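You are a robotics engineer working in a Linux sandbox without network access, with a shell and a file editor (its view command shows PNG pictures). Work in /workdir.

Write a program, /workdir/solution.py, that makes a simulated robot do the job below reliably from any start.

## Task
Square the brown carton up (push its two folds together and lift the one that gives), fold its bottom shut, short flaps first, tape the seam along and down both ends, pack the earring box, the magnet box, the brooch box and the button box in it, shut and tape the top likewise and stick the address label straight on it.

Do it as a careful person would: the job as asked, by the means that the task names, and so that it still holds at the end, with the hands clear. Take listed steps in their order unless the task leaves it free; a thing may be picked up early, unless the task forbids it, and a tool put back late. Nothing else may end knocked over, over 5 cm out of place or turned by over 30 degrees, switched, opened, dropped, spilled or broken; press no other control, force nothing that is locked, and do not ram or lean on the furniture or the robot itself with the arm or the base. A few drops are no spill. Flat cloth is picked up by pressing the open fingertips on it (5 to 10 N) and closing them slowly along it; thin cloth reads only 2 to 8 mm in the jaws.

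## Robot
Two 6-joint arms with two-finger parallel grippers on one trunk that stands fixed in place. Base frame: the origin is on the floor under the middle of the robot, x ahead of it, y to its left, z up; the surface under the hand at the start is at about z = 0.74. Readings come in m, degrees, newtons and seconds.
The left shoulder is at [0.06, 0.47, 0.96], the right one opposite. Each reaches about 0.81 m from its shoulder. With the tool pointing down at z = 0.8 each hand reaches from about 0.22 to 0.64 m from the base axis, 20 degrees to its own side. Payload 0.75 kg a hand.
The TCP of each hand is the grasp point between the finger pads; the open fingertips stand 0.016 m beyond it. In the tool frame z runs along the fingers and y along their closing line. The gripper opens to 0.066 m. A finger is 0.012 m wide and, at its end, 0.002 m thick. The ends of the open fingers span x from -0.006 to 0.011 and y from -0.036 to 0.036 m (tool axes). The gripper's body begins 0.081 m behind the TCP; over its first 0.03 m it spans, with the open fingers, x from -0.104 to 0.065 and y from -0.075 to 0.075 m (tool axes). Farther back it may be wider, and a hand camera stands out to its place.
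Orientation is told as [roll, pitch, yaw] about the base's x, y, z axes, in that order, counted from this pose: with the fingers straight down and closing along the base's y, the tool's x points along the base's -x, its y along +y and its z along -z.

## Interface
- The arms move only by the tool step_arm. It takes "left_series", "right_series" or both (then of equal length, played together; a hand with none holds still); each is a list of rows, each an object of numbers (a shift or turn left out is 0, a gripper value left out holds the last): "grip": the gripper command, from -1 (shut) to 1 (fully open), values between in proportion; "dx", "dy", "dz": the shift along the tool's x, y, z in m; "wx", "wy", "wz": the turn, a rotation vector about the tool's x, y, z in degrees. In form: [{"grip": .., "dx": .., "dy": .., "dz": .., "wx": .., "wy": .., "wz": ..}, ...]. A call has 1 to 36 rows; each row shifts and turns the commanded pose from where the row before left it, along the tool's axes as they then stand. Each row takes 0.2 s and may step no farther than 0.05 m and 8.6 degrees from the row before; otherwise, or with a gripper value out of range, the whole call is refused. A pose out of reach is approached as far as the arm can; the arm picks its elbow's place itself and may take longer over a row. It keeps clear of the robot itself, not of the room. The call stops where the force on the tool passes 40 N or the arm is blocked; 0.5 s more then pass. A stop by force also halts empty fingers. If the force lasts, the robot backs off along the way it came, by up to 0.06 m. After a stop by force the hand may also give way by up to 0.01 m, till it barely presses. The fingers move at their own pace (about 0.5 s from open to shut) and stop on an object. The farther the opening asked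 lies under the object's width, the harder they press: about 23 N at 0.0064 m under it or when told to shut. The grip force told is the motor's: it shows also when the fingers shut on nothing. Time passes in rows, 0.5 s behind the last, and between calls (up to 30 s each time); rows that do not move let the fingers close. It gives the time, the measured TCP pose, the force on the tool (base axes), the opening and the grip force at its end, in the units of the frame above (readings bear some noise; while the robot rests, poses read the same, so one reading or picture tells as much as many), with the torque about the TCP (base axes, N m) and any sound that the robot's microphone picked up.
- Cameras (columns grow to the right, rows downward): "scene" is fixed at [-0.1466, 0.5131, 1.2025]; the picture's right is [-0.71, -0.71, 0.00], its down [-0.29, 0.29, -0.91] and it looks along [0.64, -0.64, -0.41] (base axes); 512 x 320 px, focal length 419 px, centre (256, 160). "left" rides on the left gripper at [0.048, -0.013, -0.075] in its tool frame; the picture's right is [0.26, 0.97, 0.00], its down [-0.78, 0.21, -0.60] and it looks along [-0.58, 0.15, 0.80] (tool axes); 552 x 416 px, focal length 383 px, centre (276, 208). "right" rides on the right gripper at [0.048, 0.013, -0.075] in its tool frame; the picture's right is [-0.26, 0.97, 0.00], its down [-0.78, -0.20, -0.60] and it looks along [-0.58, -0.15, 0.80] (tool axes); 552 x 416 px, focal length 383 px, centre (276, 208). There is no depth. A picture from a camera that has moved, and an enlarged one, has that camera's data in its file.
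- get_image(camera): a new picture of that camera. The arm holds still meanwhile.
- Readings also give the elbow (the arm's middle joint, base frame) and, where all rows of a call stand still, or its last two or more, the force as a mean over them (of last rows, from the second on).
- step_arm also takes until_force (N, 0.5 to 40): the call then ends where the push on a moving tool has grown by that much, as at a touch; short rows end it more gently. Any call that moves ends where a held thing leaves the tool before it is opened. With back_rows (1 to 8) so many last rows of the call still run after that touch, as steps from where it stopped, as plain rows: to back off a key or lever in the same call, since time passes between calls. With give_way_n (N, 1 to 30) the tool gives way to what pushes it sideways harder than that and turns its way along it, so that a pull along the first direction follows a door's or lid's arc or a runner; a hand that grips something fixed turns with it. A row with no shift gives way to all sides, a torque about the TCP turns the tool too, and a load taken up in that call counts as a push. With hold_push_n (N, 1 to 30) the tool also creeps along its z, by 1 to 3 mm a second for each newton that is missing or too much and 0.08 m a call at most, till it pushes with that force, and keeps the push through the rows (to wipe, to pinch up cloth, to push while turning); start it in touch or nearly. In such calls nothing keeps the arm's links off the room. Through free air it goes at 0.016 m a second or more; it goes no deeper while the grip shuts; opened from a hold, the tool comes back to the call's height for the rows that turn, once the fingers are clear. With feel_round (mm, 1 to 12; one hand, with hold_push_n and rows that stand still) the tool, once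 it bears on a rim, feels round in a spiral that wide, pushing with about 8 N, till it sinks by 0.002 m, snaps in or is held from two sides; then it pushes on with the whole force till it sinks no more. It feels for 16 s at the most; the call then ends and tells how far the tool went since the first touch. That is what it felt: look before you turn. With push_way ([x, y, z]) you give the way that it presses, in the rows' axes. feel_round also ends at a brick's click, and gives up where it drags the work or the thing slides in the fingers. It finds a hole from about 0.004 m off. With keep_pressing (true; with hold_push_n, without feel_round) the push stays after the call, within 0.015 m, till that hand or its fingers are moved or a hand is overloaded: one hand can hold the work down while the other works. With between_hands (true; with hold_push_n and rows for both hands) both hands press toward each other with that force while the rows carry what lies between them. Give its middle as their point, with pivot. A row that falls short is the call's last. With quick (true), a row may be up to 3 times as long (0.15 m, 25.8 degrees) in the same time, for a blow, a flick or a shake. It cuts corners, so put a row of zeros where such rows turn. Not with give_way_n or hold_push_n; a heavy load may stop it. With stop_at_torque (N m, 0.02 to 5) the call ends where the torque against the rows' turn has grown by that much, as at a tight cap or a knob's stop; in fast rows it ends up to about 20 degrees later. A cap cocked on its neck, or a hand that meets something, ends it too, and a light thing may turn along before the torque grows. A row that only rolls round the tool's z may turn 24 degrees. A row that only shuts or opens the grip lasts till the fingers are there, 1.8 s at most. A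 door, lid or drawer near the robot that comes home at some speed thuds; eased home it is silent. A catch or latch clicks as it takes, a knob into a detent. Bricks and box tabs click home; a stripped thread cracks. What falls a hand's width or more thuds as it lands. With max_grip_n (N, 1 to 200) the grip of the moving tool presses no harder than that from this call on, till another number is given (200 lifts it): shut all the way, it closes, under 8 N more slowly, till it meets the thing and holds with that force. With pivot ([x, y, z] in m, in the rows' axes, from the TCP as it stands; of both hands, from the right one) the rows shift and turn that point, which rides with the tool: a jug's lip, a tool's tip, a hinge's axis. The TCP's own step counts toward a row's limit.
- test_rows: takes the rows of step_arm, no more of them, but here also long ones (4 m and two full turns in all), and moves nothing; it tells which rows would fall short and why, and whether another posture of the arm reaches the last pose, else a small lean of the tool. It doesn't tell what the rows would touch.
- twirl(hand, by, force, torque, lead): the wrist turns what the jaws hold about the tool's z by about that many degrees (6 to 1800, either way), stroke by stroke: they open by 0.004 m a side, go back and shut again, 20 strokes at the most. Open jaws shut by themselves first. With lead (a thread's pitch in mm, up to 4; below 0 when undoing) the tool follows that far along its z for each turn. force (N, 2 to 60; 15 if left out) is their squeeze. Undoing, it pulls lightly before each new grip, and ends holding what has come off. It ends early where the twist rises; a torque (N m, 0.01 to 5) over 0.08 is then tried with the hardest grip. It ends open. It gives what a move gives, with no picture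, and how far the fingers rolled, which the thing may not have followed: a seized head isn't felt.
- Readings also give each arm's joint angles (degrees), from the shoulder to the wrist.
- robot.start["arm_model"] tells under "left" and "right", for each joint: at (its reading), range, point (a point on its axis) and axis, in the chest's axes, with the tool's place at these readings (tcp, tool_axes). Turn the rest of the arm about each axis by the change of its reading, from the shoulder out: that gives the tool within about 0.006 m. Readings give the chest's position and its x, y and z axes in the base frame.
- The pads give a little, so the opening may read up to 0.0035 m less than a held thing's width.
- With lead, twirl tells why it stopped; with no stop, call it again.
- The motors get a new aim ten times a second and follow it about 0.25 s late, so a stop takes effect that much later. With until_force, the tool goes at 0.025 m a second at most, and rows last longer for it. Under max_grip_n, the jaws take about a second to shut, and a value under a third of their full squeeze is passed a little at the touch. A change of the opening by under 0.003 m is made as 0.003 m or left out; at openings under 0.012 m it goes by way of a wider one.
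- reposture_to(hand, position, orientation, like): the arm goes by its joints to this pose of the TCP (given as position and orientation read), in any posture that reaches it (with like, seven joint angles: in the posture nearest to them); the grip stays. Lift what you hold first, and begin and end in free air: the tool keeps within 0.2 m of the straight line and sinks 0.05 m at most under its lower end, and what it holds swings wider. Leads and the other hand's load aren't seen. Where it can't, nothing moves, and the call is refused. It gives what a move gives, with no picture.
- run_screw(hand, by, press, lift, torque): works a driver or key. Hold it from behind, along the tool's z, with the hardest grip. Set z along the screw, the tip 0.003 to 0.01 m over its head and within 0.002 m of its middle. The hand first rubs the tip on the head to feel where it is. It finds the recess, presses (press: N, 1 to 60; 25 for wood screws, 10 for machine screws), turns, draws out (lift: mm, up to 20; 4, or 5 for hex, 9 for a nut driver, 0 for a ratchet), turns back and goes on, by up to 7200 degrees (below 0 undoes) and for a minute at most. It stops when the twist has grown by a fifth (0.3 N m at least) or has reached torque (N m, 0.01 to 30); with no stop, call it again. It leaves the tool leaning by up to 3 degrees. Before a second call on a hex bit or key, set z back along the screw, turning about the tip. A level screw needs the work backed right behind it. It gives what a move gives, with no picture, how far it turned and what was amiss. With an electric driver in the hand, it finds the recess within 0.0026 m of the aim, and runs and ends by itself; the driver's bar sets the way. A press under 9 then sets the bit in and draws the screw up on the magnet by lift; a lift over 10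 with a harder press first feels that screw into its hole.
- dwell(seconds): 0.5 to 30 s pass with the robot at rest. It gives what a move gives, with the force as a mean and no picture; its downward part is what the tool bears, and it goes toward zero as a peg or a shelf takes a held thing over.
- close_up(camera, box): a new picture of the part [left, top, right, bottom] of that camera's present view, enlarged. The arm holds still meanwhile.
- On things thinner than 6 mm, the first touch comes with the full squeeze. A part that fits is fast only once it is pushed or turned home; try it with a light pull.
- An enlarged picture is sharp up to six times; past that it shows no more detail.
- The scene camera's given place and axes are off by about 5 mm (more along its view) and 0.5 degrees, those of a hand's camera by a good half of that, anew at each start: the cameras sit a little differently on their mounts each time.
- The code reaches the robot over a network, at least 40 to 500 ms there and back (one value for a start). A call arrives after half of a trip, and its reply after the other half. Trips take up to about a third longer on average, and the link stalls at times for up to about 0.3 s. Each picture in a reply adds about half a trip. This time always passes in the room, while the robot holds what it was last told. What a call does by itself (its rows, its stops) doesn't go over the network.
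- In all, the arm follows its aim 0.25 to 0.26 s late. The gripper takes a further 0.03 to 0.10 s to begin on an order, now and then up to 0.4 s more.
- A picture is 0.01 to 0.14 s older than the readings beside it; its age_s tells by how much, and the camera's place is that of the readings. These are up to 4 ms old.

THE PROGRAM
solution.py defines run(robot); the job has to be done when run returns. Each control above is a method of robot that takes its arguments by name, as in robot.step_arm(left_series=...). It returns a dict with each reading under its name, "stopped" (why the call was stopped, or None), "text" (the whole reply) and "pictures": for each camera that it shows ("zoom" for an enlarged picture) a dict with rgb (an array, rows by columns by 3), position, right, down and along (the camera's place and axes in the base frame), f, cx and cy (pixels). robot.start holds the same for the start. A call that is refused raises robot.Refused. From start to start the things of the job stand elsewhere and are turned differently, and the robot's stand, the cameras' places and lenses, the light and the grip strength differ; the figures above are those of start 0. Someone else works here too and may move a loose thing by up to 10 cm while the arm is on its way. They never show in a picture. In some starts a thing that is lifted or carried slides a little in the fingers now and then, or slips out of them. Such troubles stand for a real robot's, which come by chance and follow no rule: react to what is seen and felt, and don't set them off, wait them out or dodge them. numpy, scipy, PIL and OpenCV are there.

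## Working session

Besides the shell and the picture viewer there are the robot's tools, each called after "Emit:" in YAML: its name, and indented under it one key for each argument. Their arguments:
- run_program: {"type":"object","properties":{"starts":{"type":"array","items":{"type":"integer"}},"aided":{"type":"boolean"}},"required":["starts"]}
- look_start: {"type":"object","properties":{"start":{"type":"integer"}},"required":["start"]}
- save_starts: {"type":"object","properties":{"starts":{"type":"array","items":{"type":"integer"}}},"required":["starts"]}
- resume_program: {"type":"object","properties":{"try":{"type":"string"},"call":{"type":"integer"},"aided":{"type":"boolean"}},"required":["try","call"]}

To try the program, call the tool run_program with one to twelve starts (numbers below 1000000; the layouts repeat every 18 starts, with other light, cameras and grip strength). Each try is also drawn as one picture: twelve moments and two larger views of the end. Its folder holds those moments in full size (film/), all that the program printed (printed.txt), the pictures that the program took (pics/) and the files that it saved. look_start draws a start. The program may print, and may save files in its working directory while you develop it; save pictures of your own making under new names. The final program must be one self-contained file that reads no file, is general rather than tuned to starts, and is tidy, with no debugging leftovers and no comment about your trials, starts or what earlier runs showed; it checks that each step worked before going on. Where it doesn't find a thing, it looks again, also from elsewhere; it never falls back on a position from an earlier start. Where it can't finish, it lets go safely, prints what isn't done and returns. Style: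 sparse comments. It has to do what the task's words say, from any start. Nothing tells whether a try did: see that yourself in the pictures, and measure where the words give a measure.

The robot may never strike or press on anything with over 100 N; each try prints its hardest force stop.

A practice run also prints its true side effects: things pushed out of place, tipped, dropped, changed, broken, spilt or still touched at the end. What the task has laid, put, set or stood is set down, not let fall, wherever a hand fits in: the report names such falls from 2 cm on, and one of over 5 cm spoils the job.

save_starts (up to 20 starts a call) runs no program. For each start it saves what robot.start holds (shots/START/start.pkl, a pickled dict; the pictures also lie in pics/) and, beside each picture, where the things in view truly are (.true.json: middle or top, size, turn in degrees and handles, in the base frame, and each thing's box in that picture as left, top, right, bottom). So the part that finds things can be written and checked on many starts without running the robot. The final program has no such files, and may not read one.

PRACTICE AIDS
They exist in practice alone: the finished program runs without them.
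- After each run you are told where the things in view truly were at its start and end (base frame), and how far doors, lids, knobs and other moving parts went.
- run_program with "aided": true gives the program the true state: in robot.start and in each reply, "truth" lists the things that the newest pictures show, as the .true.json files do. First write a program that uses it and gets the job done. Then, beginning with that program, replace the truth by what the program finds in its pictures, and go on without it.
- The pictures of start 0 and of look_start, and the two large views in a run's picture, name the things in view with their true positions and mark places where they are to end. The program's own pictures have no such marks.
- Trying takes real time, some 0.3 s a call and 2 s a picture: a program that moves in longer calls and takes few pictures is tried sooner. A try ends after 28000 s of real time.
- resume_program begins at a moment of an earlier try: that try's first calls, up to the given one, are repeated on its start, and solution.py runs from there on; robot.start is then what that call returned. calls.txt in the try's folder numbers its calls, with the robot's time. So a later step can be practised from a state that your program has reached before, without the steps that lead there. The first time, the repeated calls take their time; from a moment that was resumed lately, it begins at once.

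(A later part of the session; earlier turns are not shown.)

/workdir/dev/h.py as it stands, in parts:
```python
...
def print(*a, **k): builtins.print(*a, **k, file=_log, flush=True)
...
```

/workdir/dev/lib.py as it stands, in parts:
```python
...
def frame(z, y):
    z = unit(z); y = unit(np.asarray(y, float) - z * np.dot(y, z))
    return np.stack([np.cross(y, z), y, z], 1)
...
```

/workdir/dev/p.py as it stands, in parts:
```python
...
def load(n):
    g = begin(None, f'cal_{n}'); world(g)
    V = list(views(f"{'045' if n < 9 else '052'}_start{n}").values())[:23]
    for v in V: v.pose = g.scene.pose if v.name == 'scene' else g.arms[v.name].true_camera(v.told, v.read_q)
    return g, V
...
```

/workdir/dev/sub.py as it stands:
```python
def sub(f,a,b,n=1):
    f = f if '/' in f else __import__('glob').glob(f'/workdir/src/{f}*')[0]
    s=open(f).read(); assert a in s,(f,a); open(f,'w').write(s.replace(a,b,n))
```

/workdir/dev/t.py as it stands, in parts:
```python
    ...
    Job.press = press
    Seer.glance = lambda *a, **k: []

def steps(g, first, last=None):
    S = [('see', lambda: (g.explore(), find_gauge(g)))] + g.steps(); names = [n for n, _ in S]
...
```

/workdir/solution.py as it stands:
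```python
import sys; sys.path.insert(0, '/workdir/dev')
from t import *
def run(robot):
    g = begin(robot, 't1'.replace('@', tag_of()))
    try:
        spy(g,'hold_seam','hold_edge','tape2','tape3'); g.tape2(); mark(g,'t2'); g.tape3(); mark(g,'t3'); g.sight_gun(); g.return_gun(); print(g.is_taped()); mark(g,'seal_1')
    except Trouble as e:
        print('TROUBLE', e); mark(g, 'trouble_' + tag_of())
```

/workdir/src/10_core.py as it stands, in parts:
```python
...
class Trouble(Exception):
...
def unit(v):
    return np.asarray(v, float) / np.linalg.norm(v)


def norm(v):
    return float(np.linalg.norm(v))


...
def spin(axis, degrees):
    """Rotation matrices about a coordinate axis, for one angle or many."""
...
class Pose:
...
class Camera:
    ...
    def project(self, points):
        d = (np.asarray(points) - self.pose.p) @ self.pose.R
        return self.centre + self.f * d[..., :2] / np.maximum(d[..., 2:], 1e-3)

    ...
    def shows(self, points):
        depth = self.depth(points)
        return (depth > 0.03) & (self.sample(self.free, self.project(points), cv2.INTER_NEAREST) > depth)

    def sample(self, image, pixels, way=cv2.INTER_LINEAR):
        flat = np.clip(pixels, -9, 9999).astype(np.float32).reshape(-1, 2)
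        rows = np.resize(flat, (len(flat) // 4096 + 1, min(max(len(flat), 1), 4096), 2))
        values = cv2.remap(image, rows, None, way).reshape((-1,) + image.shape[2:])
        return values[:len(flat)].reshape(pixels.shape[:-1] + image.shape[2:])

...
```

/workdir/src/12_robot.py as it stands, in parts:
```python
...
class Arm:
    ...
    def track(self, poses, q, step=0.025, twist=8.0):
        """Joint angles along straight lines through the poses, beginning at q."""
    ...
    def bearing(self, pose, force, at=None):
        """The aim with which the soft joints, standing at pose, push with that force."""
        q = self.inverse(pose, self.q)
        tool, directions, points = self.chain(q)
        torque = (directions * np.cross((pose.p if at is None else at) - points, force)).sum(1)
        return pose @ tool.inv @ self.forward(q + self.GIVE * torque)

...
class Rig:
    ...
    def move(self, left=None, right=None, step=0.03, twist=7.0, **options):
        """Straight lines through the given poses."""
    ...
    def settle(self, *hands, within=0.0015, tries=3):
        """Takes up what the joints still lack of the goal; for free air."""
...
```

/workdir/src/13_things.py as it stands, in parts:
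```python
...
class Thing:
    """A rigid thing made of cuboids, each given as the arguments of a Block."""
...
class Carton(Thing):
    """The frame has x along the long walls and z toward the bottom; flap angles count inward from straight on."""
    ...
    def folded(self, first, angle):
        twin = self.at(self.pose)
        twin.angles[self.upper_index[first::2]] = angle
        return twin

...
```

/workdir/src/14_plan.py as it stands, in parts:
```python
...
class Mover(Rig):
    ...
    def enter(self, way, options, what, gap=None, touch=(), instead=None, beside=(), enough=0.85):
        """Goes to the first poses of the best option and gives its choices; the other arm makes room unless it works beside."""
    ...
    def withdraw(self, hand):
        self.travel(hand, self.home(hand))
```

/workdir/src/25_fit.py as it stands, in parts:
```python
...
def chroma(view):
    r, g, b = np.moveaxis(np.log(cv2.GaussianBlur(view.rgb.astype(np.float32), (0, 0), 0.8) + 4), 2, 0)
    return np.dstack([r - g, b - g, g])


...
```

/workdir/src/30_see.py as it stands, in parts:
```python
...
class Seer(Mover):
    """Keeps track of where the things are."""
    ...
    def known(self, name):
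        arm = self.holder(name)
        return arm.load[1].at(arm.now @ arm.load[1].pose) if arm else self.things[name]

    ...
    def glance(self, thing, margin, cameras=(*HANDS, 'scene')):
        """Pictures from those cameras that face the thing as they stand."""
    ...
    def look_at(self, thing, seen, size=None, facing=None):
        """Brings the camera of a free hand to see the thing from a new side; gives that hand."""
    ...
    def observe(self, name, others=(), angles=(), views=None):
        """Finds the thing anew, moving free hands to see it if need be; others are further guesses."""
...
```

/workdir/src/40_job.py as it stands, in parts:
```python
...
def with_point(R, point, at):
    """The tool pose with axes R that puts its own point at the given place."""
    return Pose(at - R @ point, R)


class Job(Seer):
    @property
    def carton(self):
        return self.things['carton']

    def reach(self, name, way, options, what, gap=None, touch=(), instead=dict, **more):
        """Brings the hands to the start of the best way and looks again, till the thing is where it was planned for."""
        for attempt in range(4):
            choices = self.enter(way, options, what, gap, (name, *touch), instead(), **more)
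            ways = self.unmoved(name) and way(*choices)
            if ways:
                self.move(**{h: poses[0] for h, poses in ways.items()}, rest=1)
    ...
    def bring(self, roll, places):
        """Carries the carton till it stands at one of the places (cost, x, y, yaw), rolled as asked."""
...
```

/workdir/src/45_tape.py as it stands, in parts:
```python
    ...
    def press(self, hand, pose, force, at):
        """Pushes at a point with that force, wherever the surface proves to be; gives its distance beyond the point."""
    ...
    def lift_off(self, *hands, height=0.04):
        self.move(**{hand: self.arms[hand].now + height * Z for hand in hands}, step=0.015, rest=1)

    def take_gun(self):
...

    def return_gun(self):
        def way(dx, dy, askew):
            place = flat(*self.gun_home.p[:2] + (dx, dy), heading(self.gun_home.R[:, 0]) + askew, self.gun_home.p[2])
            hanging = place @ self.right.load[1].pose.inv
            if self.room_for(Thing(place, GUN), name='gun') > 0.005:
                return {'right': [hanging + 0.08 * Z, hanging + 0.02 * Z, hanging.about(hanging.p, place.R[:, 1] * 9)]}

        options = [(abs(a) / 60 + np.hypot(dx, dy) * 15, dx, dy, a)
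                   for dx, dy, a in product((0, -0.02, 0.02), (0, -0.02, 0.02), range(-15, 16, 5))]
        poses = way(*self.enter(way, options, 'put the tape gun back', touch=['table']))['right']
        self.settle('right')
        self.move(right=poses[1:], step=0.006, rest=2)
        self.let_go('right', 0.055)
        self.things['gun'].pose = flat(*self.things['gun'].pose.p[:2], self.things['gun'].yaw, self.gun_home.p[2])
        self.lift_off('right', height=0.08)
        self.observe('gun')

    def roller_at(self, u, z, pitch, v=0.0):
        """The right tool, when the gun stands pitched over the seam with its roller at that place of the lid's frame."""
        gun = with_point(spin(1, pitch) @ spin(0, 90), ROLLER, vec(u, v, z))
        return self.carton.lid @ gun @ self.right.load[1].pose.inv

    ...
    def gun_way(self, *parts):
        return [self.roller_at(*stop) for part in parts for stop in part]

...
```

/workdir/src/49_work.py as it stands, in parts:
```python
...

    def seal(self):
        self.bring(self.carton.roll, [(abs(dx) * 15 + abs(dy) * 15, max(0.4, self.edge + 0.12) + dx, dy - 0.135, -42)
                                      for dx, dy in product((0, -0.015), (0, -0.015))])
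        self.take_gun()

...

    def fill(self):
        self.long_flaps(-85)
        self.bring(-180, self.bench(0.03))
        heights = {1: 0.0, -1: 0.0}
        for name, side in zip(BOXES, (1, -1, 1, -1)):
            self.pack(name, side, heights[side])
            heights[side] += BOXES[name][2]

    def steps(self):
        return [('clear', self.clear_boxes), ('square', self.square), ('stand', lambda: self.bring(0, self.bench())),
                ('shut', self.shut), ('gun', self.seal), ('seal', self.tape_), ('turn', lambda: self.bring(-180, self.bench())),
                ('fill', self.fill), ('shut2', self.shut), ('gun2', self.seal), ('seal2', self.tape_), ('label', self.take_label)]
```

View /workdir/tmp/m.png

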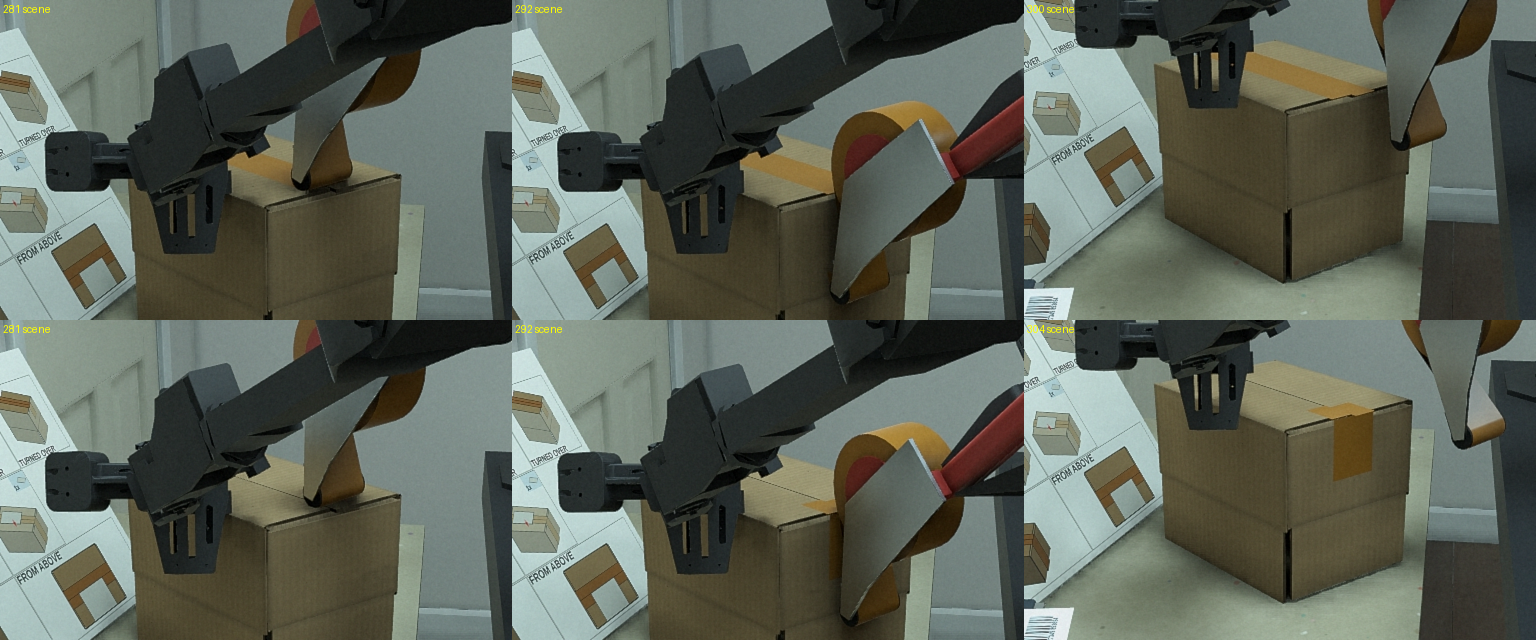

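```bash
cd /workdir
PYTHONPATH=dev python3 - <<'E'
from sub import sub
s=open('src/45_tape.py').read()
a=s.index('    def roller_at(')
s=s[:a]+'''    def gun_way(self, *legs):
        """The right tool's poses, when the gun stands pitched over the seam with its roller at these places of the lid's frame."""
        return [self.carton.lid @ with_point(spin(1, pitch) @ spin(0, 90), ROLLER, vec(u, *(v or [0]), z)) @ self.right.load[1].pose.inv
                for leg in legs for u, z, pitch, *v in leg]

    def sight_gun(self):
        """Measures how the gun has come to lie in the fingers, holding it upright over the carton."""
        options = [(abs(pitch - 80) / 100 + z, u, z, pitch) for u, z, pitch in product((0.13, 0.05), (0.09, 0.12), (80, 60))]
        self.enter(lambda *stop: {'right': self.gun_way([stop])}, options, 'hold the gun up')
        self.observe('gun')

    def roll(self, leg, force, give=0.0):
        """Rolls along with a force in the lid's frame, under which the gun gives that much in the fingers."""
        lid, poses = self.carton.lid, self.gun_way(leg)
        points, force = [lid @ vec(u, 0, z) for u, z, _ in leg], lid.R @ force
        give += np.clip(self.press('right', poses[0] + give * unit(force), force, points[0]), -0.002, 0.006)
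        for pose, at in zip(poses, points):
            self.move(right=self.right.bearing(pose + give * unit(force), force, at), step=0.008, twist=4)
            print('     ', np.round(lid.inv @ at * 1000), np.round(lid.inv @ self.known('gun').pose @ ROLLER * 1000), round(give * 1000), self.right.gap, self.right.force)
            if norm(self.known('gun').pose @ ROLLER - at) > 0.03 or not 0.018 < self.right.gap < 0.026:
                raise Trouble('the tape gun is caught or lost')

    def steady(self, way, options, gap, force, gun_poses):
        """The left hand bears down on the carton, clear of the gun; way gives its axes, its point and the place for that."""
        def poses(*choices):
            R, point, at = way(*choices)
            on = self.carton.lid @ with_point(R, point, at)
            return {'left': [on + Z * (0.035 if at[1] else 0.08), on]}

        beside = self.right.track([self.right.goal] + gun_poses, self.right.q)[::2]
        choices = self.enter(poses, options, 'hold the carton', gap, ['carton'], {'carton': self.carton.folded(0, 90)}, beside)
        self.settle('left')
        self.steadied = True
        self.press('left', poses(*choices)['left'][1], -force * Z, self.carton.lid @ way(*choices)[2])
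        self.things['carton'] = self.carton.folded(0, 90)

    def hold_seam(self, gun_poses):
        options = [(abs(u + 0.06) * 10 + abs(lean - 42) / 50, u, lean) for u in (-0.06, -0.07) for lean in (42, 35, 50)]
        self.steady(lambda u, lean: (spin(1, -lean) @ DOWN, TIP + 0.006 * X, u * X), options, 0.066, 16, gun_poses)

    def hold_edge(self, gun_poses):
        """A fingertip would dig into the board, so the back of a finger lies on the upper edge."""
        def way(u, azimuth, lean, side):
            R = spin(2, azimuth) @ spin(1, -lean) @ DOWN @ spin(2, 90 * side)
            return R, vec(0.003, -0.015 * side, -0.016), vec(u, Carton.SIDE - 0.003, 0)

        options = [(abs(u) * 3 + (lean - 72) / 50 + (azimuth + 90) / 200, u, azimuth, lean, side)
                   for u, azimuth, lean, side in product((-0.02, 0, 0.03), (-45, -55, -65, -75), (72, 77), (1, -1))]
        self.steady(way, options, 0.0, 18, gun_poses)

    def release(self):
        if self.steadied:
            self.steadied = False
            self.lift_off('left')

    def tear_off(self, poses):
        if not self.steadied:
            self.hold_edge(poses)
        self.unrolling = False
        for pose in poses:
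            self.move(right=pose, step=0.008, twist=4)
            if 'snap' in self.reading['text']:
                break
        self.release()
        self.lift_off('right')

    def tape(self):
        """Up the far end, along the seam and down the near end; the roller goes round the edges in the air."""
        end, top = Carton.END + ROLLER_RADIUS, ROLLER_RADIUS
        start = [(end + 0.02, -0.042, 85)]
        up = [(end, z, 85) for z in (-0.042, -0.022, -0.003)]
        over = [(end, 0.026, 85), (0.086, 0.024, 82)]
        first = [(u, top, 81) for u in (0.086, 0.07, 0.05, 0.03)]
        second = [(0.03 - 0.03 * k, top, 81 - 9 * k) for k in range(5)]
        last = [(-0.09, top, 45), (-0.104, top, 40)]
        around = [(0.005 - end, top + 0.003, 39), (-end - 0.009, 0.01, 38), (-end - 0.006, -0.01, 38)]
        down = [(-end, z, 38) for z in (-0.012, -0.03, -0.045, -0.06, -0.076)]
        away = [(-0.133 - 0.005 * k, max(0.004 * k - 0.076, -0.07), min(40 + 5 * k, 70), -0.012 * k) for k in range(11)]
        self.sight_gun()
        self.reach('carton', lambda: {'right': self.gun_way(start, up, over, first, second, around, down, away)}, [(0,)],
                   'tape the seam', None, ['table'], lambda: {'carton': self.carton.folded(0, 90)})
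        self.hold_seam(self.gun_way(up, over, first))
        self.unrolling = True
        self.roll(up, -6 * X, 0.007)
        self.move(right=self.gun_way(over), step=0.008)
        self.roll(first, -11 * Z)
        self.release()
        self.withdraw('left')
        self.roll(second, -10 * Z, 0.002)
        self.hold_edge(self.gun_way(last, around, down, away))
        self.roll(last, -7 * Z, 0.002)
        self.move(right=self.gun_way(around), step=0.005)
        self.roll(down, 6 * X, 0.008)
        self.tear_off(self.gun_way(away))

    def tape_on(self, face, steps):
        """Whether tape, which is redder than the board, lies across the middle line of a face at all these steps along it."""
        grid = face @ np.array([[(step, v, 0) for v in (-0.01, 0.01, -0.055, 0.055)] for step in steps])
        patch = Thing(face @ Pose((np.mean(steps), 0, 0.005)), [((-np.ptp(steps) / 2, -0.06, 0), (np.ptp(steps) / 2, 0.06, 0))])
        found, views, cameras = np.zeros(len(steps), bool), [], (*HANDS, 'scene')
        for attempt in range(4):
            for view in self.glance(patch, 0.03, cameras):
                if unit(view.pose.p - patch.pose.p) @ face.R[:, 2] > 0.25:
                    pixels, tones = view.project(grid), chroma(view)
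                    red = view.sample(tones[..., 0] - tones[..., 1], pixels)
                    shown = view.shows(grid) & (view.sample(view.tints['brown'], pixels) > 0.3)
                    board = np.where(shown[:, 2:], red[:, 2:], -9).max(1)
                    found |= shown[:, :2].all(1) & (board > -9) & (red[:, :2].min(1) - board > 0.13)
                    print('      tape', view.name, np.round(red[:, :2].min(1) - board, 2), shown.sum(1))
                    views.append(view)
            if found.all() or attempt == 3:
                return found.all()
            cameras = self.look_at(patch, views, facing=face.R[:, 2])

    def is_taped(self):
        lid = self.carton.lid
        return self.tape_on(lid, np.linspace(-0.09, 0.09, 13)) and all(
            self.tape_on(lid @ Pose(end * Carton.END * X, spin(1, 90 * end)), end * vec(0.015, 0.027, 0.04)) for end in (-1, 1))

    def seal(self):
        roll = self.carton.roll
        self.bring(roll, [(abs(dx) * 15 + abs(dy) * 15, max(0.4, self.edge + 0.12) + dx, dy - 0.135, -42)
                          for dx, dy in product((0, -0.015), (0, -0.015))])
        self.take_gun()
        self.tape()
        self.carton.taped |= {roll}
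        try:
            self.things['carton'] = self.carton.folded(1, 90)
            self.observe('carton')
            self.return_gun()
            if not self.is_taped():
                raise Trouble('the tape does not cover the seam')
        except Exception:
            self.carton.taped -= {roll}
            raise
'''
s=s.replace("""    def return_gun(self):
        def way(dx, dy, askew):""","""    def return_gun(self):
        self.sight_gun()

        def way(dx, dy, askew):""")
open('src/45_tape.py','w').write(s)
sub('40',"class Job(Seer):\n","class Job(Seer):\n    steadied = unrolling = False\n\n")
s=open('src/49_work.py').read()
a=s.index('    def seal('); b=s.index('    def fill(')
s=s[:a]+s[b:]
s=s.replace("('gun', self.seal), ('seal', self.tape_)","('seal', self.seal)").replace("('gun2', self.seal), ('seal2', self.tape_)","('seal2', self.seal)")
open('src/49_work.py','w').write(s)
sub('dev/t.py',"    Seer.glance = lambda *a, **k: []\n","    Seer.glance = lambda *a, **k: []\n    Job.is_taped = lambda g: True\n")
E
dev/go "seal_1" "g.things['carton']=g.carton.folded(0,90).folded(1,90); steps(g,'seal','turn')"; dev/dry 1 60 | grep -v '^  '
```

```text
== seal 348
#348 pick the tape gun up: [0, 42] {r: (14, 27)} 0s
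#350 r n=40 end [ -13   12  136  -82  -24 -129] margin 31 at [ 27  14  64  27  85 138] jump 7 q5min 1 <<<
#355 hold the gun up: [0.13, 0.09, 80] {r: (36, 62)} 0s
#356 r n=42 end [ 29   9  59   4  74 -22] margin 36 at [ 29   9  59   4  74 -22] jump 3 q5min 0 <<<
#357 tape the seam: [] {r: (32, 25)} 0s
#360 hold the carton: [-0.06, 42] {l: (31, 17)} 0s
#380 hold the carton: [-0.02, -45, 72, -1] {l: (22, 15)} 1s
#406 hold the gun up: [0.13, 0.09, 80] {r: (36, 62)} 0s
#407 put the tape gun back: [0, 0, 5] {r: (11, 18)} 0s
== turn 412
#412 move the carton: [(0.385, -0.03, -88), (cage, 1, 32, 30, 0)] {l: (18, 30), r: (20, 45)} 0s
#420 move the carton: [(0.385, -0.055, -88), (clasp, -90, 10, 0)] {l: (18, 20), r: (17, 20)} 0s
#421 l n=24 end [-28  35 124  57 -71  28] margin 31 at [-28  35 124  57 -71  28] jump 7 q5min 3 <<<
#422 r n=39 end [ 16  35 124 -72 -76 -26] margin 18 at [ 47  -5 136  42  34 151] jump 7 q5min 1 <<<
#427 move the carton: [(0.385, -0.03, -88), (clasp, -180, 16, 0)] {l: (19, 19), r: (19, 22)} 0s
dry ok
```

```bash
cd /workdir; wc -l src/*.py; tail -20 solution.py
```

```text
   184 src/10_core.py
   290 src/12_robot.py
   167 src/13_things.py
   164 src/14_plan.py
   157 src/20_calib.py
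   159 src/25_fit.py
   147 src/30_see.py
   261 src/40_job.py
   146 src/42_square.py
   193 src/45_tape.py
    13 src/48_label.py
    22 src/49_work.py
  1903 total
import sys; sys.path.insert(0, '/workdir/dev')
from t import *
def run(robot):
    g = begin(robot, 'seal_1'.replace('@', tag_of()))
    try:
        g.things['carton']=g.carton.folded(0,90).folded(1,90); steps(g,'seal','turn')
    except Trouble as e:
        print('TROUBLE', e); mark(g, 'trouble_' + tag_of())
```

Emit:
resume_program:
  try: "071_start1"
  call: 348
  aided: true

```text
start 1: the program ran to its end; ended at 1067 s after 137 calls; force stops 0; side effects: none; picture: runs/072_start1/film.png
truly, at the start (base frame, m): brown carton middle [0.426, -0.021, 0.742], turned -97.0 degrees; earring box middle [0.309, 0.33, 0.753], turned -161.0 degrees; brown carton inside top [0.384, -0.016, 0.818], turned -97.0 degrees; magnet box middle [0.36, 0.175, 0.755], turned -72.0 degrees; brooch box middle [0.467, 0.209, 0.752], turned 169.0 degrees; button box middle [0.445, 0.319, 0.754], turned 4.0 degrees; address label middle [0.567, 0.21, 0.815], turned -76.0 degrees; brown carton front bottom flap middle [0.34, -0.011, 0.742], turned to 0.0 degrees (shut 90.0, open 0.0); brown carton left bottom flap middle [0.348, 0.018, 0.748], turned to 0.0 degrees (shut 90.0, open 0.0); brown carton back bottom flap middle [0.323, -0.16, 0.751], turned to 0.0 degrees (shut 90.0, open 0.0); brown carton left wall middle [0.43, 0.009, 0.748], turned to 2.0 degrees (shut 90.0, open 0.0); brown carton back wall middle [0.409, -0.17, 0.751], turned to 178.0 degrees (shut 90.0, open 0.0); brown carton left top flap middle [0.511, -0.001, 0.748], turned to 0.0 degrees (shut 90.0, open 0.0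); brown carton front top flap middle [0.512, -0.031, 0.742], turned to 0.0 degrees (shut 90.0, open 0.0); brown carton back top flap middle [0.495, -0.18, 0.751], turned to 0.0 degrees (shut 90.0, open 0.0); carton leaflet middle [0.684, -0.096, 0.873], turned -101.0 degrees
truly, at the end (base frame, m): brown carton middle [0.47, -0.022, 0.79], turned -89.0 degrees; earring box middle [0.309, 0.33, 0.753], turned -161.0 degrees; magnet box middle [0.271, 0.249, 0.755], turned -88.0 degrees; brooch box middle [0.361, 0.252, 0.752], turned -90.0 degrees; button box middle [0.445, 0.319, 0.754], turned 4.0 degrees; address label middle [0.568, 0.21, 0.815], turned -76.0 degrees; brown carton left wall middle [0.391, 0.08, 0.79], turned to 87.5 degrees (shut 90.0, open 0.0); brown carton right wall middle [0.395, -0.134, 0.79], turned to 87.5 degrees (shut 90.0, open 0.0); brown carton left top flap middle [0.391, 0.079, 0.872], turned to 1.2 degrees (shut 90.0, open 0.0); brown carton right top flap middle [0.395, -0.133, 0.872], turned to 1.3 degrees (shut 90.0, open 0.0); brown carton left bottom flap middle [0.393, 0.042, 0.746], turned to 89.9 degrees (shut 90.0, open 0.0); brown carton right bottom flap middle [0.393, -0.095, 0.746], turned to 89.9 degrees (shut 90.0, open 0.0); brown carton front bottom flap middle [0.432, -0.023, 0.742], turned to 90.2 degrees (shut 90.0, open 0.0); brown carton back wall middle [0.316, -0.031, 0.79], turned to 92.5 degrees (shut 90.0, open 0.0); brown carton back top flap middle [0.317, -0.031, 0.876], turned to 1.3 degrees (shut 90.0, open 0.0); brown carton front top flap middle [0.471, -0.022, 0.876], turned to -1.3 degrees (shut 90.0, open 0.0)
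truly, parts that move: brown carton front bottom flap turns from 90 (shut) to 0 (open) degrees: 0 at the start, 0 to 90.3 on the way, 90.2 at the end; brown carton left bottom flap turns from 90 (shut) to 0 (open) degrees: 0 at the start, 0 to 90 on the way, 89.9 at the end; brown carton back bottom flap turns from 90 (shut) to 0 (open) degrees: 0 at the start, 0 to 90.3 on the way, 90.2 at the end; brown carton left wall turns from 90 (shut) to 0 (open) degrees: 2 at the start, 2 to 87.5 on the way, 87.5 at the end; brown carton back wall turns from 90 (shut) to 0 (open) degrees: 178 at the start, 92.5 to 178 on the way, 92.5 at the end; brown carton left top flap turns from 90 (shut) to 0 (open) degrees: 0 at the start, 0 to 1.3 on the way, 1.2 at the end; brown carton front top flap turns from 90 (shut) to 0 (open) degrees: 0 at the start, -1.3 to 1.4 on the way, -1.3 at the end; brown carton back top flap turns from 90 (shut) to 0 (open) degrees: 0 at the start, -1.9 to 1.3 on the way, 1.3 at the end
```

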